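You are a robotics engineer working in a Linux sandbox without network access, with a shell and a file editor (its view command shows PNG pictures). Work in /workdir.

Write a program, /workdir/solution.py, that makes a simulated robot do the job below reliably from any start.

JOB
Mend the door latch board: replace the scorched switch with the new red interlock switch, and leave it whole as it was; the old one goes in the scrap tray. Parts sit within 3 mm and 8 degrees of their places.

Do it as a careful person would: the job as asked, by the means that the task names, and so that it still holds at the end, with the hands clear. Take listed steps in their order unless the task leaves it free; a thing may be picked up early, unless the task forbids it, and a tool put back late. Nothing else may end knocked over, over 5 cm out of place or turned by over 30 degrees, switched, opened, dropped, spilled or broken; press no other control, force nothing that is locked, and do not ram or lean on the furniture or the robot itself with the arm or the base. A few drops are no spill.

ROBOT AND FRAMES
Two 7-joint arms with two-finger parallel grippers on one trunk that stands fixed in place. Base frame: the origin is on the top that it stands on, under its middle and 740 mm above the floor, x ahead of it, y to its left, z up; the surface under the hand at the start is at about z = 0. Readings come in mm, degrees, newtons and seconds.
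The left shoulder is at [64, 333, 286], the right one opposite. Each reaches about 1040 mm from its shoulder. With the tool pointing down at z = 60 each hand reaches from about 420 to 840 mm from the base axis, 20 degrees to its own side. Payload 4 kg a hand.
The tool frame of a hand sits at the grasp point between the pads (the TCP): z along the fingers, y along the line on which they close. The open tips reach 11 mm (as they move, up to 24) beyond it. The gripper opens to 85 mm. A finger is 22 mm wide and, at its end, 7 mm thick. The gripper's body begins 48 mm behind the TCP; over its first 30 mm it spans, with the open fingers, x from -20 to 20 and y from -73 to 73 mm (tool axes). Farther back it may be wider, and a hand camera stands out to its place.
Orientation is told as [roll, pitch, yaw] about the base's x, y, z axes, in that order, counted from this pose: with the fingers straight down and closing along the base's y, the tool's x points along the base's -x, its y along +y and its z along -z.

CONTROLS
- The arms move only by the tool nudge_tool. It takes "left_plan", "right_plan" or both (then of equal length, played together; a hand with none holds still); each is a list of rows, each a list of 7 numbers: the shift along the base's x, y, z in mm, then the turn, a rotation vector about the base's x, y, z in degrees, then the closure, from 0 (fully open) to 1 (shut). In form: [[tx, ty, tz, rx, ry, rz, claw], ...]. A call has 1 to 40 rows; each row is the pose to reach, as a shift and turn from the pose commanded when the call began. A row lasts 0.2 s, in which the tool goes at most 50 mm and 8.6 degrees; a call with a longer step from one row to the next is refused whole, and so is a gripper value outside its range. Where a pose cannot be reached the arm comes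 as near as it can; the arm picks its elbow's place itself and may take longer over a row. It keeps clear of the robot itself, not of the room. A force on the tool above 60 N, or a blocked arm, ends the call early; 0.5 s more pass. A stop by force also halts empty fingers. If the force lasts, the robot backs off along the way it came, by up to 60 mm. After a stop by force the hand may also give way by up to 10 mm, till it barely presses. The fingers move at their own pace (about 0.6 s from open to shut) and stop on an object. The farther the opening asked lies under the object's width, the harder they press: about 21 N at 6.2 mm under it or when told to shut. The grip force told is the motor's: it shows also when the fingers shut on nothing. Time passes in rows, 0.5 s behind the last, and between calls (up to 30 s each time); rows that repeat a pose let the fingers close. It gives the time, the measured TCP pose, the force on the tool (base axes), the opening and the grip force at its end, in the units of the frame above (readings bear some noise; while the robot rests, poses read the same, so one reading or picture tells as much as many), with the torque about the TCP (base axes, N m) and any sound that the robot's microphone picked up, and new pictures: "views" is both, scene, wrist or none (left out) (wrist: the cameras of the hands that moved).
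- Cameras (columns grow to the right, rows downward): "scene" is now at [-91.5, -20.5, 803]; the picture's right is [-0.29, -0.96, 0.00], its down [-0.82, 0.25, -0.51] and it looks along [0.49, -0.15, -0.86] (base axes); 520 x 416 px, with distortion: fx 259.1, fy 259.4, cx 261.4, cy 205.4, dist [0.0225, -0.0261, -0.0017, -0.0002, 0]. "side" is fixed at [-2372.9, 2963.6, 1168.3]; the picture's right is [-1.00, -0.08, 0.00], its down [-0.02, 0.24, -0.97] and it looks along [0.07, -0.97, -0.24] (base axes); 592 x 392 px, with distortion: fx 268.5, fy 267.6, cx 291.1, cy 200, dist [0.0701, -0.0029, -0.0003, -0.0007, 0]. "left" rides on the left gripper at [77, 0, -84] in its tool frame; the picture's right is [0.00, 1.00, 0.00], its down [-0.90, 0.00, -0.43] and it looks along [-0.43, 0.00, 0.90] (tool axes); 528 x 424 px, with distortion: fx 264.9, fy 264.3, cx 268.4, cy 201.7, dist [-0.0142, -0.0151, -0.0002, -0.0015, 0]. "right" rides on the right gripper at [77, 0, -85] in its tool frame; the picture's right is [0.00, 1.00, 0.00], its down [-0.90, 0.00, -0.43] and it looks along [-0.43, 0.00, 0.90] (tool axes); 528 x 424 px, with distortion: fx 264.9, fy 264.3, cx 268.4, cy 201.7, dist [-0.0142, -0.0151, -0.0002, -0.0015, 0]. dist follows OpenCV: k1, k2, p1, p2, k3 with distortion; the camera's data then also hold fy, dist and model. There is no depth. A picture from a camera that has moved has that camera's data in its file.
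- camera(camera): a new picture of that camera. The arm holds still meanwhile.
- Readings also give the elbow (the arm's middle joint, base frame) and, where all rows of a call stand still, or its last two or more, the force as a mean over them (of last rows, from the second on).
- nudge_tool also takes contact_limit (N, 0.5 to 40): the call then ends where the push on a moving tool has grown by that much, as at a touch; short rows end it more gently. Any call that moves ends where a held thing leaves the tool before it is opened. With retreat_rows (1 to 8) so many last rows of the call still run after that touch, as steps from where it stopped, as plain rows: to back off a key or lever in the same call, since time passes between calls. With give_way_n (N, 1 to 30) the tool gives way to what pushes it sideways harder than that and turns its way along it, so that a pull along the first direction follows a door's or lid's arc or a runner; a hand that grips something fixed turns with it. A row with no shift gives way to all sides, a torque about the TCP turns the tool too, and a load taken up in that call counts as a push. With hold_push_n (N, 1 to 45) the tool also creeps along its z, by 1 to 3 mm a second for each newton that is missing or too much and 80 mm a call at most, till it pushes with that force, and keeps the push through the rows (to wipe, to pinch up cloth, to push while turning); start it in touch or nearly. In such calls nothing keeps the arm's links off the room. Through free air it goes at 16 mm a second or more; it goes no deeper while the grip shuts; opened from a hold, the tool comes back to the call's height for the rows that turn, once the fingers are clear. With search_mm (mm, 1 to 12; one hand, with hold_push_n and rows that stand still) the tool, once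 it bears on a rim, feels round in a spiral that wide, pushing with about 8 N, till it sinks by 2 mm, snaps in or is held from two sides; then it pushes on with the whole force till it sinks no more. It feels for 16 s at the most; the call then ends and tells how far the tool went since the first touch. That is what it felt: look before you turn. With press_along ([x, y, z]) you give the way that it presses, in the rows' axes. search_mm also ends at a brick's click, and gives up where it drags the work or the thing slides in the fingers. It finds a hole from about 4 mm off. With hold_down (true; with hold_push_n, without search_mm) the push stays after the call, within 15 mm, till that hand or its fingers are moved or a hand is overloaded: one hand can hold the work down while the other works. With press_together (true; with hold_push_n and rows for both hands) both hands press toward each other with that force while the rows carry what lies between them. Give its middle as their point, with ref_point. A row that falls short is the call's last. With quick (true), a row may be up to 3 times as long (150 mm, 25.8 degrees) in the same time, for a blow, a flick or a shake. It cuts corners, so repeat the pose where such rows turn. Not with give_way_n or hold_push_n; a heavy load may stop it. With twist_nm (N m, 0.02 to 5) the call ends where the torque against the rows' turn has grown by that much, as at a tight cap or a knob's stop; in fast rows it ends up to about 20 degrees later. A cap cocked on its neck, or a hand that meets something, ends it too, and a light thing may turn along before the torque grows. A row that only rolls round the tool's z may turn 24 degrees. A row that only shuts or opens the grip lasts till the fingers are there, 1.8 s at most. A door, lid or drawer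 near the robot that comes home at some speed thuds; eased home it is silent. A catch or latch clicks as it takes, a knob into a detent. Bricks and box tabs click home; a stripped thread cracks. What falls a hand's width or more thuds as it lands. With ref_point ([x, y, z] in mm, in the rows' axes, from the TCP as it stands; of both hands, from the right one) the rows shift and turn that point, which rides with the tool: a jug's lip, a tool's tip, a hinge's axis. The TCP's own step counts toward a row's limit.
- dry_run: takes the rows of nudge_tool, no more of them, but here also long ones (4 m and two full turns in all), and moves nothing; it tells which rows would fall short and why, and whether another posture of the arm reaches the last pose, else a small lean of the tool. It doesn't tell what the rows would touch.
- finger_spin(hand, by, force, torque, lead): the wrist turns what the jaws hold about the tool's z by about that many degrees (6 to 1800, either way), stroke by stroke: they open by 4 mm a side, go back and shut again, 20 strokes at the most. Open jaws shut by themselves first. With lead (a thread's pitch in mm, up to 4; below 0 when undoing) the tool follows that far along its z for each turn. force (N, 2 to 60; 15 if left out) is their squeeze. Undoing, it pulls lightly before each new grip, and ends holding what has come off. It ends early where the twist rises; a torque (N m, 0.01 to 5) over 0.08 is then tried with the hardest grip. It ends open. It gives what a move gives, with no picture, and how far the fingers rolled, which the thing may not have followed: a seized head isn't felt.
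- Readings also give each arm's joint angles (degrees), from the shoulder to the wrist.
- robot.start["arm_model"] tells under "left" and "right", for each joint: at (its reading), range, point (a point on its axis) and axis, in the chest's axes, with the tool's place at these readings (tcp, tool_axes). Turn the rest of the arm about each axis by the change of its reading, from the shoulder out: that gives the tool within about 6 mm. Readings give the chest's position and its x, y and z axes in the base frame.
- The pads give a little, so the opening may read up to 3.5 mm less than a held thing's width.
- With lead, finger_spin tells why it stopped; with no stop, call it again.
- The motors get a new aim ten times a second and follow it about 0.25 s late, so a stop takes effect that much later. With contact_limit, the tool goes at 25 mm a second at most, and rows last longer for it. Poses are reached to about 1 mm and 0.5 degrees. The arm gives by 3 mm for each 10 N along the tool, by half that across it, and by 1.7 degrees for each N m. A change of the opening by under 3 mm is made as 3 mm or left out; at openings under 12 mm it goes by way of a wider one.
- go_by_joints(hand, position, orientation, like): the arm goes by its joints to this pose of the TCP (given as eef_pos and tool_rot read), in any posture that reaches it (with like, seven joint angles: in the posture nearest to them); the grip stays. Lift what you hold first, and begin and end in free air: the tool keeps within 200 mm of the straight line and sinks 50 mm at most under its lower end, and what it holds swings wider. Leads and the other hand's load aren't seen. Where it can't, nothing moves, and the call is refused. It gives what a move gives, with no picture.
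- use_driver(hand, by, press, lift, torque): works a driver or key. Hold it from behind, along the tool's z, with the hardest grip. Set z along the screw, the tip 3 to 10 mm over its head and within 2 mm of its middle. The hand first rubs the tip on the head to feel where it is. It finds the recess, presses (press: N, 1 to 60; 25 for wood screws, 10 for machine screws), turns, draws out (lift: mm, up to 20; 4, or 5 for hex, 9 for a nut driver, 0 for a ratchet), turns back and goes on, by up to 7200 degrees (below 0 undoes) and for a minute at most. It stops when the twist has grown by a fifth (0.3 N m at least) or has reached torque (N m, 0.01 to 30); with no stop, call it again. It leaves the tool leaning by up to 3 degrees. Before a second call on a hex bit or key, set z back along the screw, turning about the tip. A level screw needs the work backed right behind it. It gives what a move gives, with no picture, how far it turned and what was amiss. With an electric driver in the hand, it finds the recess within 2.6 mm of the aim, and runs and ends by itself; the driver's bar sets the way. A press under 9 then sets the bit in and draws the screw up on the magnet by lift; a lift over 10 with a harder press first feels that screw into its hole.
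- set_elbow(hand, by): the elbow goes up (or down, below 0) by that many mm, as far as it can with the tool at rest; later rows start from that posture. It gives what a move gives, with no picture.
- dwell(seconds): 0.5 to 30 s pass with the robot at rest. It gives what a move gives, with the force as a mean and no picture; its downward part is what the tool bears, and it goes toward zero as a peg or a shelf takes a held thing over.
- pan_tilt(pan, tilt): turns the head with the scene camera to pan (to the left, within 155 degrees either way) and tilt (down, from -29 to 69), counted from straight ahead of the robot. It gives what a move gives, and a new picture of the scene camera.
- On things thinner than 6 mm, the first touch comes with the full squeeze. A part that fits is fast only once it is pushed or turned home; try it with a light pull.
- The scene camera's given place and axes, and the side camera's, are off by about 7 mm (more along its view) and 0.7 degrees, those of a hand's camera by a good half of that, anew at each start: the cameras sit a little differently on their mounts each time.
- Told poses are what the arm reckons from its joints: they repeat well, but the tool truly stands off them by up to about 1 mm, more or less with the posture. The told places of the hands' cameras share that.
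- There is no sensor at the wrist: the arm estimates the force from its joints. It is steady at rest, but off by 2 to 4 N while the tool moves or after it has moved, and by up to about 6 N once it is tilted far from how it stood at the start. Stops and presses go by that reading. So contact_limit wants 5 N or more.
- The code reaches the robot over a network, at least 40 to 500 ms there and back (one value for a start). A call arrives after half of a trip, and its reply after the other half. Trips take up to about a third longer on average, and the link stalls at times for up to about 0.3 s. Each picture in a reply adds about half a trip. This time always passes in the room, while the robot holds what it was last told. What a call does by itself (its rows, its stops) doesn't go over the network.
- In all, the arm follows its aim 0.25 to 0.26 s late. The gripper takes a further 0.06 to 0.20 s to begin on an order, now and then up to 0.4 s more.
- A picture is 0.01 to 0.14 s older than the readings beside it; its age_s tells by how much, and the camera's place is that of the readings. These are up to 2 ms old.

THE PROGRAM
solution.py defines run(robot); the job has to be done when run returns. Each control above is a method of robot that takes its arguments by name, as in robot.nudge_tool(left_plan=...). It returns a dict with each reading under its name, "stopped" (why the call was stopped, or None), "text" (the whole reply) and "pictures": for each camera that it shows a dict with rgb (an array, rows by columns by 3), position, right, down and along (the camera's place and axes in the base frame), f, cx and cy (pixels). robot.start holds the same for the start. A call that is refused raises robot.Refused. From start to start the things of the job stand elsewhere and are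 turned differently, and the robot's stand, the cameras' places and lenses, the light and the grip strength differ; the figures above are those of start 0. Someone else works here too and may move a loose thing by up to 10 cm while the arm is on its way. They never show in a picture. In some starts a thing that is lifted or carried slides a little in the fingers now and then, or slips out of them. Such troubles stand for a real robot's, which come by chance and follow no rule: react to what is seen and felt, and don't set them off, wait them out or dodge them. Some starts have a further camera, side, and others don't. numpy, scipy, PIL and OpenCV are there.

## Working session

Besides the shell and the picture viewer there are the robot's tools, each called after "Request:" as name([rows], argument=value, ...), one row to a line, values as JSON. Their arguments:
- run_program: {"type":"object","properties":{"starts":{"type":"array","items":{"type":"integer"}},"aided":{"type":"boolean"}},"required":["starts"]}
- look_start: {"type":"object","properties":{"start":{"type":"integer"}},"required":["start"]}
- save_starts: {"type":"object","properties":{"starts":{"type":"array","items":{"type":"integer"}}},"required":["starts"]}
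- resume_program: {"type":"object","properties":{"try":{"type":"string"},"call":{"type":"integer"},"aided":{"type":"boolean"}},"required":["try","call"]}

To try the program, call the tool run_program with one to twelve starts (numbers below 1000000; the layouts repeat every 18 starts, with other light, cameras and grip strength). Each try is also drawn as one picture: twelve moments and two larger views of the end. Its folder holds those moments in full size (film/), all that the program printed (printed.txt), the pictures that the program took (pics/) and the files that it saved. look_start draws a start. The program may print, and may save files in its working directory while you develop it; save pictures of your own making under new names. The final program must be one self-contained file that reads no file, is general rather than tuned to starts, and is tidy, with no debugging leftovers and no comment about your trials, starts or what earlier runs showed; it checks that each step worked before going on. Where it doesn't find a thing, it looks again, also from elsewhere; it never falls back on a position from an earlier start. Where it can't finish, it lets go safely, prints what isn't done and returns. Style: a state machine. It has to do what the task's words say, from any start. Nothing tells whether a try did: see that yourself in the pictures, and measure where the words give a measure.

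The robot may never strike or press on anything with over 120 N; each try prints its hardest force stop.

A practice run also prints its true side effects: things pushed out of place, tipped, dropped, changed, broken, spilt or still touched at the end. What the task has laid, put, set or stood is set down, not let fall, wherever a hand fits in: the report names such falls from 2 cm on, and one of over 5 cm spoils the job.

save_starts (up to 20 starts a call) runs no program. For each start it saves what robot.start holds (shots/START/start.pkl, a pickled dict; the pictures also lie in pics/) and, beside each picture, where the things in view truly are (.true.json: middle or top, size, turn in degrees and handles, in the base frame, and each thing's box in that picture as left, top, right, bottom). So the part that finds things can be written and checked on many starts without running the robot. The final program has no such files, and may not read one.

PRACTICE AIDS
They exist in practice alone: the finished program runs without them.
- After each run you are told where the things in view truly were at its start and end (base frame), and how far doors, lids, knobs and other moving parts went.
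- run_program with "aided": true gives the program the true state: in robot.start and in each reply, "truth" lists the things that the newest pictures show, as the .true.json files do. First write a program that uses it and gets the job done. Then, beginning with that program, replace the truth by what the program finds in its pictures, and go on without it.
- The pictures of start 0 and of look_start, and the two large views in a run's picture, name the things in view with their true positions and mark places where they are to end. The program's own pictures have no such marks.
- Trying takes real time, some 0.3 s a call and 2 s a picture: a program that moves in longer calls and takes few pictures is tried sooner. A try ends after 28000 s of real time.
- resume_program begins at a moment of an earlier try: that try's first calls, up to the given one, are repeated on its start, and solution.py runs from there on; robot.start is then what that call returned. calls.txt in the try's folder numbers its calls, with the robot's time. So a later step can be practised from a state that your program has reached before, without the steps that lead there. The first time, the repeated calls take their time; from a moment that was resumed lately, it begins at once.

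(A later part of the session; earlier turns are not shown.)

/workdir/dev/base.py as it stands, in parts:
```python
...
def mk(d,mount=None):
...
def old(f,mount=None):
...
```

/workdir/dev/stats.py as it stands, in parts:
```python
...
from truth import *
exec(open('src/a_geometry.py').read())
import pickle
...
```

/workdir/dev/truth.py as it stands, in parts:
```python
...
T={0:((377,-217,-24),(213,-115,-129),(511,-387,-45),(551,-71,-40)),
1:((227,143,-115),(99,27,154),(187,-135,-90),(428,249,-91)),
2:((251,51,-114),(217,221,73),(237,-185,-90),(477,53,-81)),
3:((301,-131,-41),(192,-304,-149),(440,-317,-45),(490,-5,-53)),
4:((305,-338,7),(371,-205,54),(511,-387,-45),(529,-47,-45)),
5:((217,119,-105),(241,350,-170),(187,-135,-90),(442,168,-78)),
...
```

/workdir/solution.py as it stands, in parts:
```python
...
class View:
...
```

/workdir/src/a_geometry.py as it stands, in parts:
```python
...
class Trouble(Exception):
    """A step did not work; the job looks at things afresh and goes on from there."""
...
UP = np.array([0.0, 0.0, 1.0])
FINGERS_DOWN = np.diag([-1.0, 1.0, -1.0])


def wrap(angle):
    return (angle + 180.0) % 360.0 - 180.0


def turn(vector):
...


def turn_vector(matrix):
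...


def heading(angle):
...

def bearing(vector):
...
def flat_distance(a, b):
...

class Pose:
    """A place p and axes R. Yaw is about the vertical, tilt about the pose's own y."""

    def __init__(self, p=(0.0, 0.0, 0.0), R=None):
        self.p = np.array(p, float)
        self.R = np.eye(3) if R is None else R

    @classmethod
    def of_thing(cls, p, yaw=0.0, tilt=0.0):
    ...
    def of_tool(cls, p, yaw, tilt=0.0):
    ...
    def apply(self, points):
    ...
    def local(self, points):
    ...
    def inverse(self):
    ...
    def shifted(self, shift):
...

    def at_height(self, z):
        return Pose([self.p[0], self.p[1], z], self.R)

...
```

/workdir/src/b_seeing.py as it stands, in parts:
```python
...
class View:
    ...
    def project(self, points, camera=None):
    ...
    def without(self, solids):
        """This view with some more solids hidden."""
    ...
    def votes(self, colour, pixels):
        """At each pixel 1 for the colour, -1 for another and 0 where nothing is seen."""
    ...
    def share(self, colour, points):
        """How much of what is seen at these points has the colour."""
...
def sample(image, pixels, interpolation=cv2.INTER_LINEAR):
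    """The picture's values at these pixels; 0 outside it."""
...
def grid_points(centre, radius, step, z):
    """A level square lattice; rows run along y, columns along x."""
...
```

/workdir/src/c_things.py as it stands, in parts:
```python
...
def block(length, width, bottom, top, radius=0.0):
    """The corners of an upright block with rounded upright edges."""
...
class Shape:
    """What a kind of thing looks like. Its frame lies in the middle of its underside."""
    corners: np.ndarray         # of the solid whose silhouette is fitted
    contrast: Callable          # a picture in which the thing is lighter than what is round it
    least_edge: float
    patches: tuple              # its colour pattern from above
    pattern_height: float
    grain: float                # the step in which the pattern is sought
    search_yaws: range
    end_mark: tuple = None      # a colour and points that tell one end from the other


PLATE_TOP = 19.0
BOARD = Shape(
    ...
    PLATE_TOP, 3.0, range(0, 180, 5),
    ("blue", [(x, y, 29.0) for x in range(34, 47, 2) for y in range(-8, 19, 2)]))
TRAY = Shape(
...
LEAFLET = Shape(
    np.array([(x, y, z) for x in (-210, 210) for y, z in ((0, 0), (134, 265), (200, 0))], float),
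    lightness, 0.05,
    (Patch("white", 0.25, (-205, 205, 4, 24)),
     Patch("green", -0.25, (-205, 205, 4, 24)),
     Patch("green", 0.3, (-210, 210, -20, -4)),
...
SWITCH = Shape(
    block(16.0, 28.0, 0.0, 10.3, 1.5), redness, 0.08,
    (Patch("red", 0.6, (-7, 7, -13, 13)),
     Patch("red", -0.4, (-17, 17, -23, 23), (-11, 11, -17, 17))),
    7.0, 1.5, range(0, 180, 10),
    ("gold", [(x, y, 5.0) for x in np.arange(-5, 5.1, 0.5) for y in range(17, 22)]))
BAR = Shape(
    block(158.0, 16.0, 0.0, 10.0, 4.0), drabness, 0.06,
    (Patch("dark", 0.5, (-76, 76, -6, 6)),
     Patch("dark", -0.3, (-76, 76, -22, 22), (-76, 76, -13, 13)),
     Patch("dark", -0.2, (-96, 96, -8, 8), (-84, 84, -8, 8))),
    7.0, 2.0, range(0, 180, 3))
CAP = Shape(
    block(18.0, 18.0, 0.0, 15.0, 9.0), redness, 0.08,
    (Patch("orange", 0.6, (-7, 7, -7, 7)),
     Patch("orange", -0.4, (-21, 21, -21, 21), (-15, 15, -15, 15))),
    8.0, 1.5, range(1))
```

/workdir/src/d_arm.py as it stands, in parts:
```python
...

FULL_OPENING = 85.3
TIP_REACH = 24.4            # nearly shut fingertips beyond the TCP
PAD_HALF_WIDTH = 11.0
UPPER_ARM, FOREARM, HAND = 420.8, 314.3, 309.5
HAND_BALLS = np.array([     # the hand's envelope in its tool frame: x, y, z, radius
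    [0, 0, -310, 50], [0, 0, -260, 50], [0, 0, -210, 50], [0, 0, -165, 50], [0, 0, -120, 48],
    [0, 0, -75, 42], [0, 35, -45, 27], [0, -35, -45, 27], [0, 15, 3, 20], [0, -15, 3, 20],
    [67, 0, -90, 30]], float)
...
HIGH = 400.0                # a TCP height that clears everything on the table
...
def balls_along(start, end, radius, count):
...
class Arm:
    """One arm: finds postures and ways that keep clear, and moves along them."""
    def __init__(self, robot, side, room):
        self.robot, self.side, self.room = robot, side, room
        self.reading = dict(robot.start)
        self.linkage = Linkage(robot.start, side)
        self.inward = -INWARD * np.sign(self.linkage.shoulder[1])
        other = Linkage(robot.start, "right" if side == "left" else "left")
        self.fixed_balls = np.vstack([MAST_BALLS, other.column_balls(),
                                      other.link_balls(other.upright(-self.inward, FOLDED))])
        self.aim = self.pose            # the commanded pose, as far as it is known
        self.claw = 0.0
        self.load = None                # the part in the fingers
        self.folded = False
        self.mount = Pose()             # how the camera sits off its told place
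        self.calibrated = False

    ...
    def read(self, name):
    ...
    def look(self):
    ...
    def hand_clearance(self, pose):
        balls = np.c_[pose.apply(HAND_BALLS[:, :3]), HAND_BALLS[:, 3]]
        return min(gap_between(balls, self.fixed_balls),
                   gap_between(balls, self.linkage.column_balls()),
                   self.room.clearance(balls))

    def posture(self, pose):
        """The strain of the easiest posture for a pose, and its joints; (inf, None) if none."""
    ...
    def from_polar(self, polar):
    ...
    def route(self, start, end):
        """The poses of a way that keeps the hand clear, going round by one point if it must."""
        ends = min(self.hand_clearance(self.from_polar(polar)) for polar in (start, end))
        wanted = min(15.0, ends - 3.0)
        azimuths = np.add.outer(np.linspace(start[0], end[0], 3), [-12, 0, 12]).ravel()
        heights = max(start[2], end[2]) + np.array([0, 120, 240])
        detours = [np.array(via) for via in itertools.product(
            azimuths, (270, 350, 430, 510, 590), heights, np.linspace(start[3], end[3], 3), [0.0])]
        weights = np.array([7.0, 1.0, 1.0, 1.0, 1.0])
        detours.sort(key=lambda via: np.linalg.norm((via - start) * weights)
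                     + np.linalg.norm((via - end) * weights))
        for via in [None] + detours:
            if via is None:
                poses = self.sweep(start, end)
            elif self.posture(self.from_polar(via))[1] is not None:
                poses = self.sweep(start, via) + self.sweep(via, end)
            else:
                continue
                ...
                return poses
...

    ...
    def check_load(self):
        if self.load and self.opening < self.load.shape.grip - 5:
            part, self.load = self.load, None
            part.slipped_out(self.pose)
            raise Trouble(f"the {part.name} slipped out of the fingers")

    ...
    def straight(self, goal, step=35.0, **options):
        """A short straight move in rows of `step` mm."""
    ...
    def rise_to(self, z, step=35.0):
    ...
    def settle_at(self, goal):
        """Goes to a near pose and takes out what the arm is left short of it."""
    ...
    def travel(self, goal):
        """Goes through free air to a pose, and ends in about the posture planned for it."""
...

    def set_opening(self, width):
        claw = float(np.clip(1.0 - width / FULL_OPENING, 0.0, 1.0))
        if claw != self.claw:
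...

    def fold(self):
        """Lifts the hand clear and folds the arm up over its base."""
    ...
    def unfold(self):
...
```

View /workdir/view/a.png

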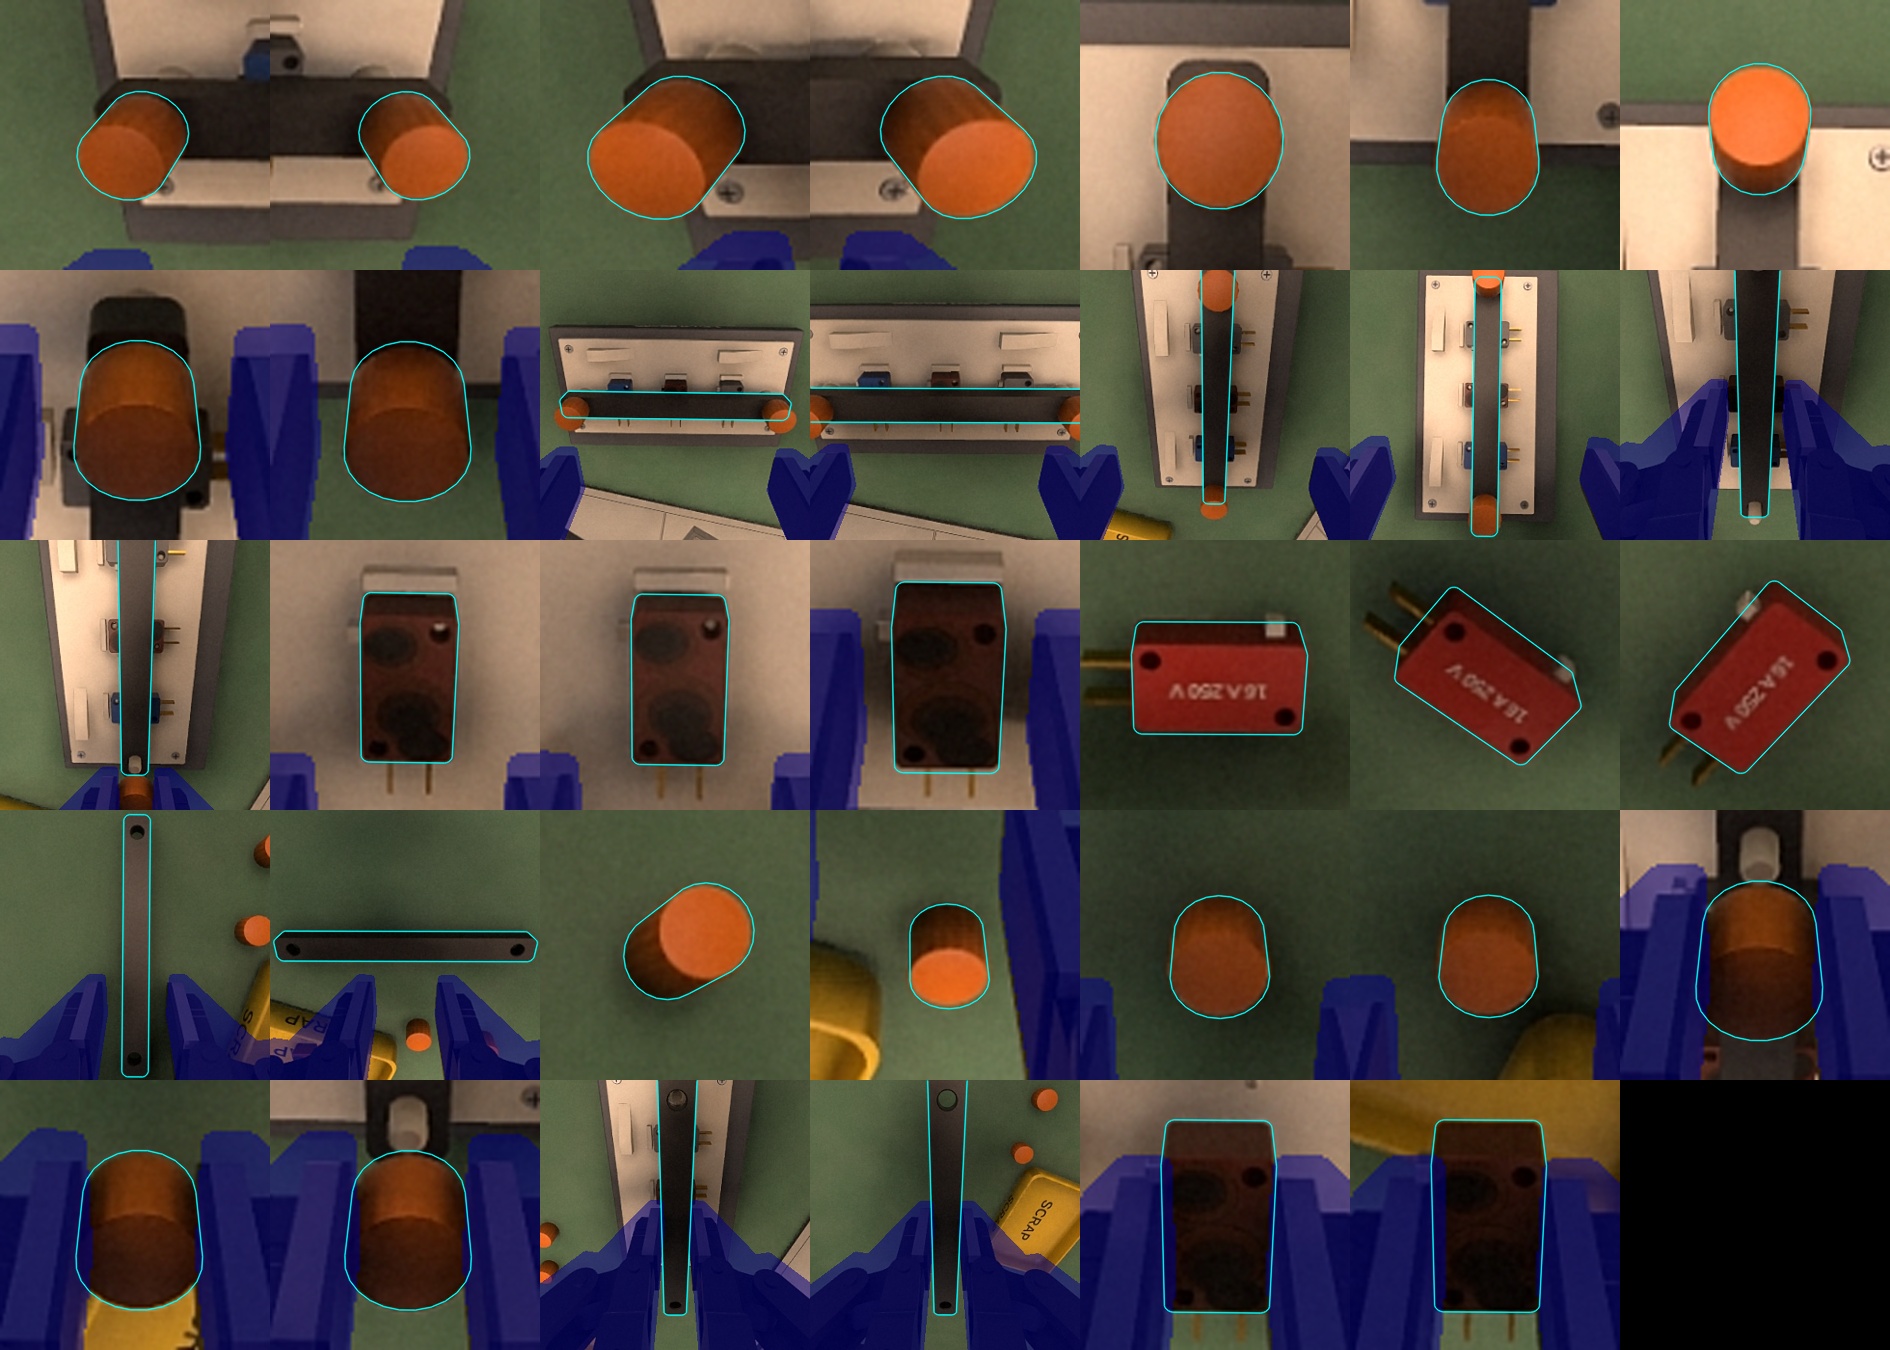

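```bash
cd /workdir && python3 - <<'E'
s=open('src/a_geometry.py').read()
s=s.replace('''class Pose:''','''def flat_grid(xs, ys, z):
    return np.array([(x, y, z) for x in xs for y in ys], float)


class Pose:''')
s=s.replace('''    def at_height(self, z):''','''    def turned(self, yaw):
        return Pose(self.p, turn(yaw * UP) @ self.R)

    def at_height(self, z):''')
s=s.replace('''FINGERS_DOWN = np.diag([-1.0, 1.0, -1.0])
''','''FINGERS_DOWN = np.diag([-1.0, 1.0, -1.0])
FULL_OPENING = 85.3
TIP_REACH = 24.4            # nearly shut fingertips beyond the TCP
PAD_HALF_WIDTH = 11.0
''')
open('src/a_geometry.py','w').write(s)
s=open('src/d_arm.py').read()
s=s.replace('''FULL_OPENING = 85.3
TIP_REACH = 24.4            # nearly shut fingertips beyond the TCP
PAD_HALF_WIDTH = 11.0
''','')
s=s.replace('''        self.load = None                # the part in the fingers
''','''        self.load = None                # the part in the fingers
        self.hold = None                # its pose in the tool's frame
''')
s=s.replace('''        balls = np.c_[pose.apply(HAND_BALLS[:, :3]), HAND_BALLS[:, 3]]
''','''        balls = HAND_BALLS
        if self.load:
            ends = self.load.shape.corners[self.load.shape.corners[:, 0].argsort()[[0, -1]]]
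            balls = np.vstack([balls, balls_along(*self.hold.apply(ends), 10, 5)])
        balls = np.c_[pose.apply(balls[:, :3]), balls[:, 3]]
''')
s=s.replace("np.linspace(start[3], end[3], 3), [0.0])]","np.linspace(start[3], end[3], 3), end[4:])]")
s=s.replace('''        if self.load and self.opening < self.load.shape.grip - 5:
            part, self.load = self.load, None
            part.slipped_out(self.pose)
''','''        if self.load and self.opening < self.load.width - 4:
            part, self.load = self.load, None
            part.pose, part.place, part.lost = self.pose @ self.hold, Place.LOOSE, True
''')
s=s.replace('''    def set_opening(self, width):''','''    def viewpoints(self, point, z, ahead, count, sway=0.0):
        """Up to `count` poses, turned well apart, from which the camera sees a point."""
        offset = point - self.linkage.shoulder
        azimuth = bearing(offset)
        radius = np.clip(np.hypot(*offset[:2]), 270.0, 700.0 - 0.4 * z)
        centre = self.from_polar([azimuth, radius, z, 0.0, 0.0]).p
        rolls = np.linspace(-135.0, 135.0, 10) * (-1 if self.roll > 0 else 1)
        choices = []
        for roll in rolls:
            turned = Pose.of_thing(centre, azimuth + 180.0 + roll)
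            poses = [Pose.of_tool(turned.apply([ahead, side, 0]), turned.yaw) for side in (-sway, sway)]
            poses = [pose for pose in poses if self.posture(pose)[0] < 3.0]
            if poses:
                choices.append(poses)
        picks = np.unique(np.linspace(0, len(choices) - 1, count).round().astype(int)) if choices else []
        return [choices[pick][-(order % 2)] for order, pick in enumerate(picks)]

    def set_opening(self, width):''')
open('src/d_arm.py','w').write(s)

s=open('src/c_things.py').read()
s=s.replace('("blue", [(x, y, 29.0) for x in range(34, 47, 2) for y in range(-8, 19, 2)]))','("blue", flat_grid(range(34, 47, 2), range(-8, 19, 2), 29.0)))')
s=s.replace('("gold", [(x, y, 5.0) for x in np.arange(-5, 5.1, 0.5) for y in range(17, 22)]))','("gold", flat_grid(np.arange(-5, 5.1, 0.5), range(17, 22), 5.0)))')
s=s.replace("    end_mark: tuple = None      # a colour and points that tell one end from the other\n","    end_mark: tuple = None      # a colour and points that tell one end from the other\n")
s+='''
class Place(Enum):
    BOARD = auto()      # on its pins or posts
    HAND = auto()
    LOOSE = auto()
    TRAY = auto()


class Thing:
    """Something on the table, and where it was last seen."""

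    def __init__(self, name, shape, footprint):
        self.name, self.shape = name, shape
        self.footprint = np.array(footprint) / 2.0      # half its length and width
        self.pose = None
        self.lost = True

    def distance_to(self, points):
        outside = np.abs(self.pose.local(points)[..., :2]) - self.footprint
        return np.linalg.norm(np.maximum(outside, 0.0), axis=-1)

    def solid(self, height=None):
        top = height or self.shape.corners[:, 2].max()
        return self.pose.apply(block(*(2 * self.footprint), 0.0, top))


class Part(Thing):
    """Something that is taken from the board or put on it."""

    def __init__(self, name, shape, footprint, place, seat, pin_length, width, holds, turns):
        super().__init__(name, shape, footprint)
        self.place = place
        self.lost = place is not Place.BOARD
        self.seat = Pose(seat)          # in the board's frame
        self.pin_length = pin_length    # how far its pins or posts rise over the seat
        self.width = width              # between the fingers
        self.holds = holds              # its poses in the tool's frame, each with a cost
        self.turns = turns              # the turns that leave it the same


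def holds(yaws, shift, tip_gap):
    """Ways to hold a part from above, upright or leaning, with the tips just off its floor."""
    ways = []
    for yaw, tilt in itertools.product(yaws, (0, 12, -12, 24, -24)):
        lean = np.sin(np.radians(tilt))
        tips = shift + (tip_gap + PAD_HALF_WIDTH * abs(lean)) * UP
        tool = Pose.of_tool(tips, yaw, tilt) @ Pose([0, 0, -TIP_REACH])
        ways.append(((tilt / 12.0) ** 2 * 1.5, tool.inverse()))
    return ways


SEAT_LINE = 4.5     # posts and switches stand this far off the white plate's middle


def switch_part(name, place):
    clear_of_plunger = np.array([0.0, 5.0, 0.0])
    return Part(name, SWITCH, (20, 44), place, (0, SEAT_LINE, PLATE_TOP), 7.0, 16.0,
                holds((90, -90), clear_of_plunger, 1.8), (0,))


def bar_part():
    return Part("keeper bar", BAR, (158, 16), Place.BOARD, (0, SEAT_LINE, 29.3), 18.7, 16.0,
                holds((0,), np.zeros(3), 1.8), (0, 180))


def cap_part(x):
    return Part("retainer cap", CAP, (18, 18), Place.BOARD, (x, SEAT_LINE, 40.0), 8.0, 18.0,
                holds((0,), np.zeros(3), 3.0), range(0, 360, 30))

'''
open('src/c_things.py','w').write(s)
E
cat > src/e_room.py <<'E'
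# ------------------------------------------------------------------------------- room

FOUND = 0.45            # the least score of a colour pattern
MATCHED = 0.55          # the least support of an outline
SEARCH_RADIUS = 140.0   # how far from its last place a thing is sought at first
MAT_STEP, MAT_RADIUS = 5.0, 800.0
FINGER_ROOM = 38.0      # free mat kept round a part that is laid down


class Room:
    """What is known of the table and the things on it."""

    def __init__(self):
        self.leaflet = Thing("leaflet", LEAFLET, (420, 400))
        self.board = Thing("latch board", BOARD, (180, 108))
        self.tray = Thing("scrap tray", TRAY, (120, 90))
        self.caps = [cap_part(-68.0), cap_part(68.0)]
        self.bar = bar_part()
        self.old = switch_part("scorched switch", Place.BOARD)
        self.new = switch_part("red interlock switch", Place.LOOSE)
        self.parts = [*self.caps, self.bar, self.old, self.new]
        self.things = [self.leaflet, self.board, self.tray, *self.parts]
        self.mat_points = grid_points((0.0, 0.0), MAT_RADIUS, MAT_STEP, 0.0)
        self.mat = np.zeros(self.mat_points.shape[:2], bool)        # where bare mat was seen

    def lost(self):
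        return [thing for thing in self.things if thing.lost]

    def standing(self):
        """The things that take up room on the mat."""
        loose = [part for part in self.parts if part.place is Place.LOOSE]
        return [thing for thing in (self.board, self.tray, *loose) if not thing.lost]

    def clearance(self, balls):
        """How far these balls keep from the leaflet, the one tall thing on the table."""
        if self.leaflet.pose is None:
            return np.inf
        x, y, z = self.leaflet.pose.local(balls[:, :3]).T
        foot, ridge, back = LEAFLET.corners[:3, 1:]
        front_gap = (z * ridge[0] - y * ridge[1]) / np.linalg.norm(ridge - foot)
        back_gap = (z * (back - ridge)[0] + (y - back[0]) * ridge[1]) / np.linalg.norm(ridge - back)
        across = np.maximum.reduce([front_gap, back_gap, z - ridge[1], np.zeros_like(z)])
        along = np.maximum(np.abs(x) - self.leaflet.footprint[0], 0.0)
        return (np.hypot(across, along) - balls[:, 3]).min() - 6.0

    # the mat

    def map_mat(self, views):
        for view in views:
            self.mat |= view.votes("green", view.project(self.mat_points)) > 0.9

    def on_map(self, values, points):
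        return sample(values.astype(np.float32), (points[..., :2] + MAT_RADIUS) / MAT_STEP)

    def on_table(self, points):
        seen = np.argwhere(self.mat)[:, ::-1].astype(np.int32)
        table = cv2.fillConvexPoly(np.zeros(self.mat.shape, np.uint8), cv2.convexHull(seen), 1)
        return self.on_map(table, points) > 0.5

    def free_room(self, points):
        """How far the bare mat reaches round each point."""
        room = cv2.distanceTransform(self.mat.astype(np.uint8), cv2.DIST_L2, 5) * MAT_STEP
        return np.minimum.reduce([self.on_map(room, points)]
                                 + [thing.distance_to(points) for thing in self.standing()])

    def rule_out(self, point):
        self.mat &= flat_distance(self.mat_points, point) > 20.0

    def free_spots(self, part, near):
        """Poses in which a part can be laid on the mat, each with a cost."""
        centres = grid_points(near, 360.0, 20.0, 0.0).reshape(-1, 3)
        spots = []
        for yaw in range(0, 360, 30):
            axis = np.linspace(-1, 1, 5)[:, None] * heading(yaw) * max(part.footprint[0] - 20.0, 0.0)
            room = self.free_room(centres[:, None] + axis).min(axis=1) - min(part.footprint.max(), 20.0)
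            spots += [(flat_distance(centre, near) / 150.0, Pose.of_thing(centre, yaw))
                      for centre in centres[room > FINGER_ROOM]]
        return spots

    # finding things

    def floor_at(self, point):
        for thing, rim, height in ((self.board, 10.0, PLATE_TOP), (self.tray, 4.0, TRAY_FLOOR)):
            if not thing.lost and np.all(np.abs(thing.pose.local(point)[:2]) < thing.footprint - rim):
                return height
        return 0.0

    def apart_from_others(self, view, thing):
        """The view without the leaflet's drawings and the things that look like this one."""
        solids = [part.solid() for part in self.parts if part.shape is thing.shape
                  and part is not thing and part.place is not Place.HAND and not part.lost]
        if thing.pose is None and not self.board.lost:
            solids.append(self.board.solid(40.0))
        return view.without(solids + [self.leaflet.pose.apply(LEAFLET.corners)])

    def search(self, thing, views, centre, radius):
        """Looks for a thing's colour pattern, and notes its rough pose if it is there."""
        if thing is self.leaflet:
            matches = [spot(views, LEAFLET, centre, radius)]
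        elif self.leaflet.lost:
            return
        else:
            matches = [spot([self.apart_from_others(view, thing)], thing.shape, centre, radius,
                            allowed=self.on_table) for view in views]
        score, pose = max(matches, key=lambda match: match[0])
        if score > FOUND:
            floor = self.floor_at(pose.p) if thing in self.parts else 0.0
            self.note(thing, pose.at_height(floor), views)

    def note(self, thing, pose, views):
        """Takes a measured pose over, the right way round as far as the views tell."""
        if thing.pose and thing is not self.leaflet and abs(wrap(pose.yaw - thing.pose.yaw)) > 90:
            pose = pose.turned(180.0)
        if thing.shape.end_mark:
            colour, points = thing.shape.end_mark
            this, other = (max(view.share(colour, way.apply(points)) for view in views)
                           for way in (pose, pose.turned(180.0)))
            if other > this + 0.08:
                pose = pose.turned(180.0)
        thing.pose, thing.lost = pose, False
        for part in self.parts:
            if thing is self.board and part.place is Place.BOARD:
                part.pose = pose @ part.seat

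    def measure(self, thing, view):
        """Measures a thing that ought to be in view; it may have been moved a little way."""
        spread = (5, 5, 0, 0, 0, 4 if len(thing.shape.search_yaws) > 1 else 0)
        fit = fit_outline([view], thing.shape, thing.pose, spread)
        if fit.support < MATCHED:
            thing.lost = True
            self.search(thing, [view], thing.pose.p, SEARCH_RADIUS)
            fit = fit_outline([view], thing.shape, thing.pose, spread)
        if thing.lost or fit.support < MATCHED:
            thing.lost = True
            raise Trouble(f"the {thing.name} is not where it was")
        self.note(thing, fit.pose, [view])


E
sed -i 's/^PLATE_TOP = 19.0/PLATE_TOP, TRAY_FLOOR = 19.0, 4.0/' src/c_things.py
cat > src/f_job.py <<'E'
# -------------------------------------------------------------------------------- job

HOVER = 100.0           # TCP height for carrying and for a close look
FINGER_PLAY = 12.0      # the fingers come down this much wider than a part
TOUCH = 7.0             # N
CAP_PUSH = 32.0         # N
MOST_TROUBLES = 24


class State(Enum):
    PREPARE = auto()
    SEARCH = auto()
    REMOVE_CAP = auto()
    REMOVE_BAR = auto()
    SCRAP_OLD = auto()
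    FIT_SWITCH = auto()
    FIT_BAR = auto()
    FIT_CAP = auto()
    INSPECT = auto()
    RECOVER = auto()
    GIVE_UP = auto()
    WITHDRAW = auto()
    END = auto()


def cheapest(options, extra_cost):
    """Of (cost, option) pairs the one that costs least once its extra cost is counted in."""
    best = (np.inf, None)
    for cost, option in sorted(options, key=lambda pair: pair[0]):
        if cost >= best[0]:
            break
        cost += extra_cost(option)
        if cost < best[0]:
            best = (cost, option)
    return best


class Job:
    """The state machine: each state does one step, checks it and names the next state."""

    def __init__(self, robot):
        self.robot = robot
        self.room = Room()
        self.arms = [Arm(robot, side, self.room) for side in ("left", "right")]
        self.arm = min(self.arms, key=lambda arm: abs(arm.pose.p[1]))
        self.stations = [0.65 * (self.arms[0].pose.p + self.arms[1].pose.p) / 2.0]
        self.troubles = 0
        self.inspected = False

    def run(self):
        steps = {
            State.PREPARE: self.prepare, State.SEARCH: self.search,
            State.REMOVE_CAP: self.remove_cap, State.REMOVE_BAR: self.remove_bar,
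            State.SCRAP_OLD: self.scrap_old, State.FIT_SWITCH: self.fit_switch,
            State.FIT_BAR: self.fit_bar, State.FIT_CAP: self.fit_cap,
            State.INSPECT: self.inspect, State.RECOVER: self.recover,
            State.GIVE_UP: self.give_up, State.WITHDRAW: self.withdraw}
        state = State.PREPARE
        while state is not State.END:
            try:
                state = steps[state]() or self.next_state()
            except (Trouble, self.robot.Refused) as trouble:
                print(f"{state.name}: {trouble}")
                self.troubles += 1
                if state in (State.GIVE_UP, State.WITHDRAW):
                    state = State.WITHDRAW if state is State.GIVE_UP else State.END
                else:
                    state = State.RECOVER if self.troubles < MOST_TROUBLES else State.GIVE_UP
        undone = self.undone()
        print("Not done: " + "; ".join(undone) if undone else "The latch board is mended.")

    def next_state(self):
        room = self.room
        if room.lost():
            return State.SEARCH
        if room.new.place is not Place.BOARD:
            if any(cap.place is Place.BOARD for cap in room.caps):
                return State.REMOVE_CAP
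            if room.bar.place is Place.BOARD:
                return State.REMOVE_BAR
        if room.old.place is not Place.TRAY:
            return State.SCRAP_OLD
        if room.new.place is not Place.BOARD:
            return State.FIT_SWITCH
        if room.bar.place is not Place.BOARD:
            return State.FIT_BAR
        if any(cap.place is not Place.BOARD for cap in room.caps):
            return State.FIT_CAP
        return State.WITHDRAW if self.inspected else State.INSPECT

    def undone(self):
        room = self.room
        undone = [f"the {part.name} is not on the board" for part in room.parts
                  if part is not room.old and part.place is not Place.BOARD]
        if room.old.place is not Place.TRAY:
            undone.append("the scorched switch is not in the scrap tray")
        return undone or ([] if self.inspected else ["the board is not inspected"])

    # states

    def prepare(self):
        for arm in self.arms:
            arm.rise_to(HIGH)
        self.engage(self.arm)
        self.survey(self.stations[0])

    def search(self):
        thing = self.room.lost()[0]
        if thing.pose is not None and self.room.leaflet.pose:
            self.engage(self.arm_for(thing.pose.p))
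            for pose in self.arm.viewpoints(thing.pose.p, 230.0, 0.0, 4):
                self.arm.travel(pose)
                self.room.search(thing, [self.arm.look()], thing.pose.p, 1.5 * SEARCH_RADIUS)
                if not thing.lost:
                    return
        self.survey(self.next_station())
        if thing.lost:
            raise Trouble(f"the {thing.name} is not to be seen")

    def remove_cap(self):
        self.lay_aside(next(cap for cap in self.room.caps if cap.place is Place.BOARD))

    def remove_bar(self):
        self.lay_aside(self.room.bar)

    def scrap_old(self):
        room = self.room

        def spots():
            return [(0.0, room.tray.pose.at_height(TRAY_FLOOR).turned(yaw)) for yaw in range(0, 360, 30)]

        if not self.take(room.old, spots):
            return
        target = self.carry_to(spots, room.tray)
        view = self.set_down(target)
        if view.share("yellow", room.old.pose.apply(flat_grid((-4, 0, 4), (-9, 0, 9), 10.0))) > 0.5:
            room.old.lost = True
            raise Trouble("the scorched switch does not lie where it was put")
        room.old.place = Place.TRAY

    def fit_switch(self):
        self.fit(self.room.new)

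    def fit_bar(self):
        self.fit(self.room.bar)

    def fit_cap(self):
        self.fit(next(cap for cap in self.room.caps if cap.place is not Place.BOARD))

    def inspect(self):
        self.inspected = True

    def recover(self):
        arm = self.arm
        if arm.folded:
            return
        if not arm.load:
            arm.set_opening(max(arm.opening, 30.0))
        arm.rise_to(HOVER, 10.0)
        if arm.load:
            self.put_on_mat(lambda: self.room.free_spots(arm.load, arm.pose.p))

    def give_up(self):
        if self.arm.load:
            self.set_down((self.arm.pose @ self.arm.hold).at_height(0.0))
        return State.WITHDRAW

    def withdraw(self):
        if not self.arm.folded:
            self.arm.rise_to(HOVER + 30.0)
        return State.END

    # looking

    def survey(self, station):
        self.engage(self.arm_for(station))
        views = []
        for pose in self.arm.viewpoints(station, HIGH, 0.0, 4):
            self.arm.travel(pose)
            views.append(self.arm.look())
        self.room.map_mat(views)
        for thing in self.room.lost() if views else []:
            self.room.search(thing, views, station, 500.0)

    def next_station(self):
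        """A place over bare mat, within reach and far from those looked from so far."""
        points = self.room.mat_points[::8, ::8].reshape(-1, 3)
        points = points[(self.room.free_room(points) > 70.0) & (flat_distance(points, np.zeros(3)) < 520.0)]
        if not len(points):
            return self.stations[0]
        apart = np.min([flat_distance(points, station) for station in self.stations], axis=0)
        self.stations.append(points[np.abs(apart - 260.0).argmin()])
        return self.stations[-1]

    def arm_for(self, point):
        """The working arm, unless the other one is clearly better placed to look at a point."""
        return min(self.arms, key=lambda arm: abs(flat_distance(point, arm.linkage.shoulder) - 430.0)
                   + 150.0 * (arm is not self.arm))

    def engage(self, arm):
        for other in self.arms:
            if other is not arm:
                other.fold()
        self.arm = arm
        arm.unfold()

    def calibrate(self):
        """Finds the camera's true place on the hand from views of the board's white plate."""
        arm, board = self.arm, self.room.board
        views = []
        for pose in arm.viewpoints(board.pose.p, 130.0, 35.0, 4, sway=25.0):
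            arm.travel(pose)
            views.append(arm.look())
        if len(views) < 2:
            raise Trouble(f"the {arm.side} camera cannot be brought over the board")
        board.lost = True
        self.room.search(board, views, board.pose.p, SEARCH_RADIUS)
        fit = fit_outline(views, BOARD, board.pose, (10, 10, 0, 0, 0, 5), mount_spread=(4, 4, 7, 0.4, 0.4, 0.4),
                          reaches=(20, 12, 6, 3, 2, 2))
        if board.lost or fit.support < MATCHED:
            board.lost = True
            raise Trouble("the views of the latch board do not agree")
        for view in views:
            view.camera = view.camera @ fit.mount
        self.room.note(board, fit.pose, views)
        arm.mount, arm.calibrated = arm.mount @ fit.mount, True

    def measure_hold(self, view):
        """Measures how the part sits between the fingers."""
        arm, part = self.arm, self.arm.load
        long = part.shape is BAR
        level = Pose.of_thing(view.tool.p, view.tool.yaw)
        fit = fit_outline([view], part.shape, view.tool @ arm.hold,
                          (4, 1, 2 * long, 0, 3 * long, 1 * long), axes=level.R)
        if fit.support < MATCHED:
            raise Trouble(f"the {part.name} sits badly in the fingers")
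        arm.hold = view.tool.inverse() @ fit.pose

    # planning

    def effort(self, arm, tool):
        """How hard it is to work at a tool pose, and to see the board from there."""
        effort = arm.posture(tool)[0]
        if effort < np.inf:
            effort = max(effort, arm.posture(tool.at_height(HOVER))[0])
        if self.room.board.distance_to(tool.p) == 0.0:
            effort += self.room.board.distance_to(tool.apply([77.0, 0.0, -85.0])) / 60.0
        return effort

    def best_target(self, arm, hold, targets, yaw):
        """The easiest of the targets for a part held so, by a hand that comes turned to `yaw`."""
        grip = hold.inverse()
        options = [(cost + abs(wrap(target.yaw + grip.yaw - yaw)) / 360.0, target) for cost, target in targets]
        return cheapest(options, lambda target: self.effort(arm, target @ grip))

    def best_grasp(self, part, source, targets):
        """The easiest arm, hold and turn of a part for taking it from a pose to one of the targets."""
        sources = [(0.0, source.turned(yaw)) for yaw in part.turns]
        chosen = {}

        def cost_of(option):
            arm, hold = option
            cost, chosen[option] = self.best_target(arm, hold, sources, arm.pose.yaw)
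            if cost < np.inf:
                cost += self.best_target(arm, hold, targets, (chosen[option] @ hold.inverse()).yaw)[0]
            return cost

        option = cheapest([(cost + 2.0 * (arm is not self.arm), (arm, hold))
                           for arm in self.arms for cost, hold in part.holds], cost_of)[1]
        return option and (*option, wrap(chosen[option].yaw - source.yaw))

    # handling

    def lay_aside(self, part):
        def spots():
            return self.room.free_spots(part, part.pose.p)

        if self.take(part, spots):
            self.put_on_mat(spots)

    def take(self, part, targets):
        """Takes a part up for one of the targets; False if it could only be brought nearer."""
        if self.best_grasp(part, part.pose, targets()):
            self.pick(part, targets)
            return True
        middle = (part.pose.p + targets()[0][1].p) / 2.0 if targets() else part.pose.p
        spots = sorted(self.room.free_spots(part, middle), key=lambda pair: pair[0])
        halfway = list(itertools.islice(
            (pair for pair in spots[:600:5] if self.best_grasp(part, pair[1], targets())), 25))
        self.pick(part, lambda: halfway)
        self.put_on_mat(lambda: halfway)
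        return False

    def pick(self, part, targets):
        room = self.room
        seen = room.board if part.place is Place.BOARD else part
        for _ in range(5):
            grasp = self.best_grasp(part, part.pose, targets())
            if not grasp:
                raise Trouble(f"no hand can reach the {part.name}")
            arm, hold, yaw = grasp
            self.engage(arm)
            if not arm.calibrated:
                self.calibrate()
                continue
            planned = part.pose.turned(yaw) @ hold.inverse()
            arm.travel(planned.at_height(HOVER))
            arm.set_opening(part.width + FINGER_PLAY)
            room.measure(seen, arm.look())
            tool = part.pose.turned(yaw) @ hold.inverse()
            if flat_distance(tool.p, planned.p) < 12.0 and abs(wrap(tool.yaw - planned.yaw)) < 10.0:
                break
        else:
            raise Trouble(f"the {part.name} does not stay put")

        arm.settle_at(tool.shifted(18.0 * UP))
        room.measure(seen, arm.look())
        tool = part.pose.turned(yaw) @ hold.inverse()
        if flat_distance(tool.p, arm.pose.p) > 5.0:
            raise Trouble(f"the {part.name} has been moved")
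        arm.straight(tool, 3.0, contact_limit=TOUCH)
        if arm.pose.p[2] > tool.p[2] + 2.5:
            part.lost = seen is part
            raise Trouble(f"the fingers met something above the {part.name}")
        arm.set_opening(0.0)
        if abs(arm.opening - part.width) > 2.5:
            part.lost = seen is part
            raise Trouble(f"the fingers did not get hold of the {part.name}")
        rise = part.pin_length + 6.0 if part.place is Place.BOARD else 6.0
        arm.load, arm.hold = part, arm.pose.inverse() @ part.pose.turned(yaw)
        part.place = Place.HAND
        arm.straight(arm.aim.shifted(rise * UP), 2.0, contact_limit=35.0)
        arm.rise_to(HOVER, 10.0)

    def carry_to(self, targets, landmark):
        """Carries the load over the best target, looks at the landmark and gives the target anew."""
        arm = self.arm
        for _ in range(4):
            target = self.best_target(arm, arm.hold, targets(), arm.pose.yaw)[1]
            if target is None:
                raise Trouble(f"the {arm.side} hand cannot bring the {arm.load.name} to its place")
            arm.travel((target @ arm.hold.inverse()).at_height(HOVER))
            before = landmark.pose
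            self.room.measure(landmark, self.look_past_load())
            if flat_distance(before.p, landmark.pose.p) < 12.0 and abs(wrap(before.yaw - landmark.pose.yaw)) < 10:
                return landmark.pose @ before.inverse() @ target
        raise Trouble(f"the {landmark.name} does not stay put")

    def look_past_load(self):
        view = self.arm.look()
        return view.without([(view.tool @ self.arm.hold).apply(self.arm.load.shape.corners)])

    def put_on_mat(self, spots):
        arm, part = self.arm, self.arm.load
        target = self.best_target(arm, arm.hold, spots(), arm.pose.yaw)[1]
        if target is None:
            raise Trouble(f"there is no free place for the {part.name}")
        arm.travel((target @ arm.hold.inverse()).at_height(HOVER))
        length, width = part.footprint + 18.0
        area = target.apply(flat_grid(np.arange(-length, length, 2.0), np.arange(-width, width, 2.0), 0.0))
        if self.look_past_load().share("green", area) < 0.93:
            self.room.rule_out(target.p)
            raise Trouble(f"the place meant for the {part.name} is not free")
        self.room.measure(part, self.set_down(target))

    def set_down(self, target):
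        """Lowers the load till it rests, lets go, and looks at it from above."""
        arm, part = self.arm, self.arm.load
        tool = target @ arm.hold.inverse()
        arm.straight(tool.at_height(min(tool.p[2] + 30.0, arm.aim.p[2])), 10.0)
        reply = arm.straight(tool.shifted(-6.0 * UP), 2.0, contact_limit=TOUCH)
        part.pose = (arm.pose @ arm.hold)
        if not reply["stopped"] or part.pose.p[2] > target.p[2] + 12.0:
            self.room.rule_out(target.p)
            raise Trouble(f"the {part.name} found no footing")
        part.pose = Pose.of_thing(part.pose.p, part.pose.yaw).at_height(target.p[2])
        return self.let_go(Place.LOOSE)

    def let_go(self, place):
        arm, part = self.arm, self.arm.load
        part.place, arm.load = place, None
        arm.set_opening(part.width + FINGER_PLAY)
        arm.rise_to(HOVER, 10.0)
        return arm.look()

    def fit(self, part):
        """Puts a part on its pins or posts."""
        room = self.room

        def seats():
            return [(0.0, (room.board.pose @ part.seat).turned(yaw)) for yaw in part.turns]

        if not self.take(part, seats):
            return
        arm = self.arm
        seat = room.board.pose.inverse()
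        target = self.carry_to(seats, room.board)
        seat = room.board.pose.inverse() @ target
        for _ in range(2):
            view = arm.look()
            self.measure_hold(view)
            room.measure(room.board, view)
            tool = room.board.pose @ seat @ arm.hold.inverse()
            arm.settle_at(tool.shifted((part.pin_length + 3.0) * UP))
        arm.straight(arm.aim.at_height(tool.p[2] - 5.0), 1.0, contact_limit=TOUCH)
        if part.shape is CAP:
            arm.straight(arm.aim.at_height(tool.p[2] - 12.0), 1.0, contact_limit=CAP_PUSH)
        if arm.pose.p[2] > tool.p[2] + 2.0:
            raise Trouble(f"the {part.name} did not go on")
        part.pose = room.board.pose @ part.seat
        view = self.let_go(Place.BOARD)


def run(robot):
    Job(robot).run()
E
cat > dev/debug.py <<'E'


# ======================= development instrumentation (not part of the final file)
import pickle as _pk, time as _tm, re as _re
np.set_printoptions(precision=2, suppress=True, linewidth=220)
_LOG = open("log.txt", "w")
_N = [0]
def _log(*a):
    print(*a, file=_LOG, flush=True)
def _ps(p):
    return None if p is None else f"{p.p.round(2)} y{wrap(p.yaw):.1f} t{p.tilt:.1f}"
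def _wrap(cls, name, before=None, after=None):
    f = getattr(cls, name)
    def g(s, *a, **k):
        if before: before(s, *a, **k)
        r = f(s, *a, **k)
        if after: after(s, r, *a, **k)
        return r
    setattr(cls, name, g)
def _look(self):
    reply = self.robot.camera(camera=self.side); picture = reply["pictures"][self.side]
    _N[0] += 1
    J = _JOB[0]
    _pk.dump(dict(pic=picture, tool=(self.pose.p, self.pose.R), opening=self.opening, mount=(self.mount.p, self.mount.R),
                  hold=(self.load.name, self.hold.p, self.hold.R) if self.load else None, truth=reply.get("truth"),
                  things={t.name + str(i): (t.pose.p, t.pose.R) for i, t in enumerate(J.room.things) if t.pose}), open(f"v{_N[0]:03d}.pkl", "wb"))
    _log(f"  look v{_N[0]:03d} {self.side} {_ps(self.pose)}")
    return View(picture, self.pose, self.opening, self.mount)
Arm.look = _look
_JOB = [None]
_wrap(Job, "run", before=lambda s: _JOB.__setitem__(0, s))
for _n in "prepare search remove_cap remove_bar scrap_old fit_switch fit_bar fit_cap inspect recover give_up withdraw".split():
    _wrap(Job, _n, before=lambda s, _n=_n: _log(f"== {_n} t={s.arm.reading['time']} cpu={_tm.process_time():.0f}"))
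_fo = fit_outline
def fit_outline(views, shape, pose, spread, *a, **k):
    f = _fo(views, shape, pose, spread, *a, **k)
    name = [n for n in "BOARD TRAY SWITCH BAR CAP".split() if globals()[n] is shape]
    _log(f"    fit {name} {_ps(f.pose)} d={(f.pose.p - pose.p).round(2)} dy={wrap(f.pose.yaw - pose.yaw):.2f} sup={f.support:.2f}" + (f" mount {f.mount.p} {turn_vector(f.mount.R)}" if len(views) > 1 else ""))
    return f
_sp = spot
def spot(views, shape, *a, **k):
    r = _sp(views, shape, *a, **k)
    _log(f"    spot {[n for n in 'LEAFLET BOARD TRAY SWITCH BAR CAP'.split() if globals()[n] is shape]} {r[0]:.2f} {_ps(r[1])}")
    return r
_ti = Trouble.__init__
Trouble.__init__ = lambda s, m: (_log("!! " + m), _ti(s, m))[1]
class _Robot:
    def __init__(s, r): s.r, s.start, s.Refused, s.n = r, r.start, r.Refused, 0
    def __getattr__(s, name):
        def call(**k):
            s.n += 1
            try: r = getattr(s.r, name)(**k)
            except s.Refused as e:
                _log(f"  #{s.n} {name} REFUSED {e}"); raise
            if name != "camera":
                side = k.get("hand") or ("left" if "left_plan" in k else "right")
                o = {a: b for a, b in k.items() if a in ("contact_limit", "search_mm", "hold_push_n")}
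                heard = _re.findall(r"heard[^\n]*", r["text"])
                rows = k.get(side + "_plan", [[0] * 7])
                _log(f"  #{s.n} {name[:5]} {side[0]} n={len(rows)} d={np.round(rows[-1][:3], 1)} {o or ''} -> {np.array(r[side + '_eef_pos'])} {np.array(r[side + '_tool_rot'])} F={np.array(r[side + '_contact_force'])} o={r[side + '_opening']} {r['stopped'] or ''} {heard or ''}")
            return r
        return call
_run = run
def run(robot):
    _run(_Robot(robot))
E
cat > build.sh <<'E'
#!/bin/bash
cd /workdir; cat src/[a-z]_*.py > solution.py
[ "$1" = final ] || cat dev/debug.py >> solution.py
python3 -m py_compile solution.py && wc -l solution.py
E
chmod +x build.sh; ./build.sh
cat > dev/t9.py <<'E'
exec(open('dev/base.py').read())
class R: Refused=KeyError
for i in T:
    r=R(); r.start=pickle.load(open(f'shots/{i}/start.pkl','rb')); J=Job(r); room=J.room
    b,s,t,l=T[i]; room.leaflet.pose=Pose.of_thing([*l[:2],0],l[2])@Pose([0,-96,0]); room.leaflet.lost=False
    vs=[mk(d) for d in pickle.load(open(survey(i),'rb'))]; room.map_mat(vs)
    room.note(room.board,Pose.of_thing([*b[:2],0],b[2])@Pose([0,-4.5,0]),vs); room.note(room.tray,Pose.of_thing([*t[:2],0],t[2]),vs); room.note(room.new,Pose.of_thing([*s[:2],0],s[2])@Pose([-1.5,-4,0]),vs)
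    out=f'{i} {J.arm.side[0]} flip{wrap(room.board.pose.yaw-b[2]):.0f},{wrap(room.new.pose.yaw-s[2]):.0f} cal{[len(a.viewpoints(room.board.pose.p,130,35,4,25)) for a in J.arms]}'
    for p in room.parts:
        t0=time.time()
        tg=[(0,room.board.pose@p.seat)] if p is room.new else [(0,room.tray.pose.at_height(4).turned(y)) for y in range(0,360,30)] if p is room.old else room.free_spots(p,p.pose.p)
        g=J.best_grasp(p,p.pose,tg)
        if g:
            a,h,y=g; J.arm=a; tool=p.pose.turned(y)@h.inverse(); c,tt=J.best_target(a,h,tg,tool.yaw)
            out+=f' | {a.side[0]} t{tool.tilt:.0f} e{J.effort(a,tool):.1f}/{J.effort(a,tt@h.inverse()):.1f} d{flat_distance(tt.p,tool.p):.0f} {time.time()-t0:.0f}s'
        else: out+=f' | NONE {time.time()-t0:.0f}s'
    print(out,flush=True)
E
python3 dev/t9.py
```

```text
1423 solution.py
0 l flip0,0 cal[4, 4] | l t0 e0.0/0.0 d80 0s | l t0 e0.0/0.0 d152 0s | l t0 e0.0/0.0 d128 0s | r t0 e0.5/0.0 d219 0s | r t0 e1.8/0.9 d192 0s
1 r flip0,0 cal[4, 4] | r t0 e0.1/0.0 d80 0s | r t0 e0.0/0.0 d82 0s | r t0 e0.0/0.0 d140 0s | r t-12 e0.6/0.0 d281 0s | r t0 e2.5/0.2 d173 0s
2 r flip0,0 cal[4, 4] | r t0 e0.2/0.0 d82 0s | r t0 e0.0/0.0 d100 0s | r t0 e0.0/0.0 d126 0s | r t-12 e0.6/0.0 d236 0s | r t0 e0.0/0.5 d173 0s
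3 l flip0,0 cal[4, 4] | l t0 e0.0/0.0 d72 0s | l t0 e0.1/0.0 d82 0s | l t0 e0.0/0.0 d152 0s | l t12 e0.0/0.0 d235 0s | l t0 e1.6/0.5 d204 0s
4 l flip0,0 cal[4, 4] | l t0 e0.5/0.0 d100 0s | l t12 e0.0/0.0 d86 0s | l t0 e1.3/0.0 d144 0s | r t0 e3.4/0.0 d214 0s | l t0 e0.0/1.2 d147 0s
5 r flip0,0 cal[4, 4] | r t0 e0.3/0.0 d80 0s | r t0 e0.0/0.0 d80 0s | r t0 e0.0/0.0 d141 0s | r t-12 e0.6/0.0 d256 0s | r t0 e1.4/0.2 d232 0s
6 r flip0,0 cal[4, 4] | r t0 e0.1/0.0 d108 0s | r t0 e0.0/0.0 d122 1s | r t0 e0.0/0.0 d156 0s | r t-12 e0.6/0.0 d199 0s | r t0 e0.0/0.2 d171 0s
7 l flip0,0 cal[4, 4] | l t0 e0.0/0.0 d72 0s | r t0 e0.0/0.0 d100 0s | r t0 e0.0/0.0 d215 1s | r t0 e0.5/0.0 d184 0s | l t0 e0.8/0.2 d191 0s
8 l flip0,0 cal[4, 4] | l t0 e0.0/0.0 d100 0s | l t0 e0.3/0.0 d100 0s | l t0 e0.0/0.0 d126 0s | l t0 e0.2/0.0 d219 0s | l t-12 e0.0/0.6 d229 0s
9 r flip0,0 cal[4, 4] | r t0 e0.0/0.0 d100 0s | r t0 e0.0/0.0 d72 0s | r t0 e0.0/0.0 d128 0s | r t0 e0.5/0.0 d234 0s | r t0 e0.2/0.5 d167 0s
10 r flip0,0 cal[4, 4] | r t0 e0.0/0.0 d72 0s | r t0 e0.0/0.0 d117 0s | r t0 e0.0/0.0 d128 0s | r t0 e0.5/1.1 d227 0s | r t0 e1.2/0.5 d348 0s
11 l flip0,0 cal[4, 4] | l t0 e0.6/0.0 d100 0s | l t0 e0.0/0.0 d80 0s | l t0 e0.0/0.0 d120 0s | l t0 e0.7/0.0 d349 0s | l t0 e0.0/0.5 d291 0s
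12 r flip0,0 cal[4, 4] | r t0 e0.1/0.0 d72 0s | r t0 e0.0/0.0 d113 0s | r t0 e0.0/0.0 d126 0s | r t-12 e0.6/0.0 d288 0s | r t0 e0.2/0.2 d163 0s
13 r flip0,0 cal[4, 4] | r t0 e1.3/0.0 d161 1s | r t0 e0.2/0.0 d72 0s | r t0 e0.5/0.0 d161 0s | r t0 e0.7/0.0 d244 0s | r t0 e2.0/0.8 d246 0s
14 l flip0,0 cal[4, 4] | l t0 e0.0/0.4 d89 1s | l t0 e0.3/0.0 d100 0s | l t0 e0.0/0.0 d126 0s | l t0 e0.3/0.0 d217 0s | r t0 e0.0/0.2 d159 0s
15 l flip0,180 cal[4, 4] | l t0 e0.0/0.0 d100 0s | l t0 e0.3/0.0 d117 0s | l t0 e0.0/0.0 d144 0s | l t0 e0.2/0.0 d183 0s | r t0 e0.0/0.5 d230 0s
16 r flip0,0 cal[4, 4] | r t0 e0.0/0.0 d85 0s | r t0 e0.0/0.0 d102 0s | r t0 e0.0/0.0 d146 0s | l t0 e0.2/0.0 d237 0s | r t0 e0.0/2.1 d215 0s
17 l flip0,0 cal[4, 4] | l t0 e0.0/0.0 d102 0s | l t0 e0.3/0.0 d100 0s | l t0 e0.0/0.0 d156 0s | l t0 e0.2/0.0 d203 0s | l t-12 e0.0/0.6 d168 0s
```

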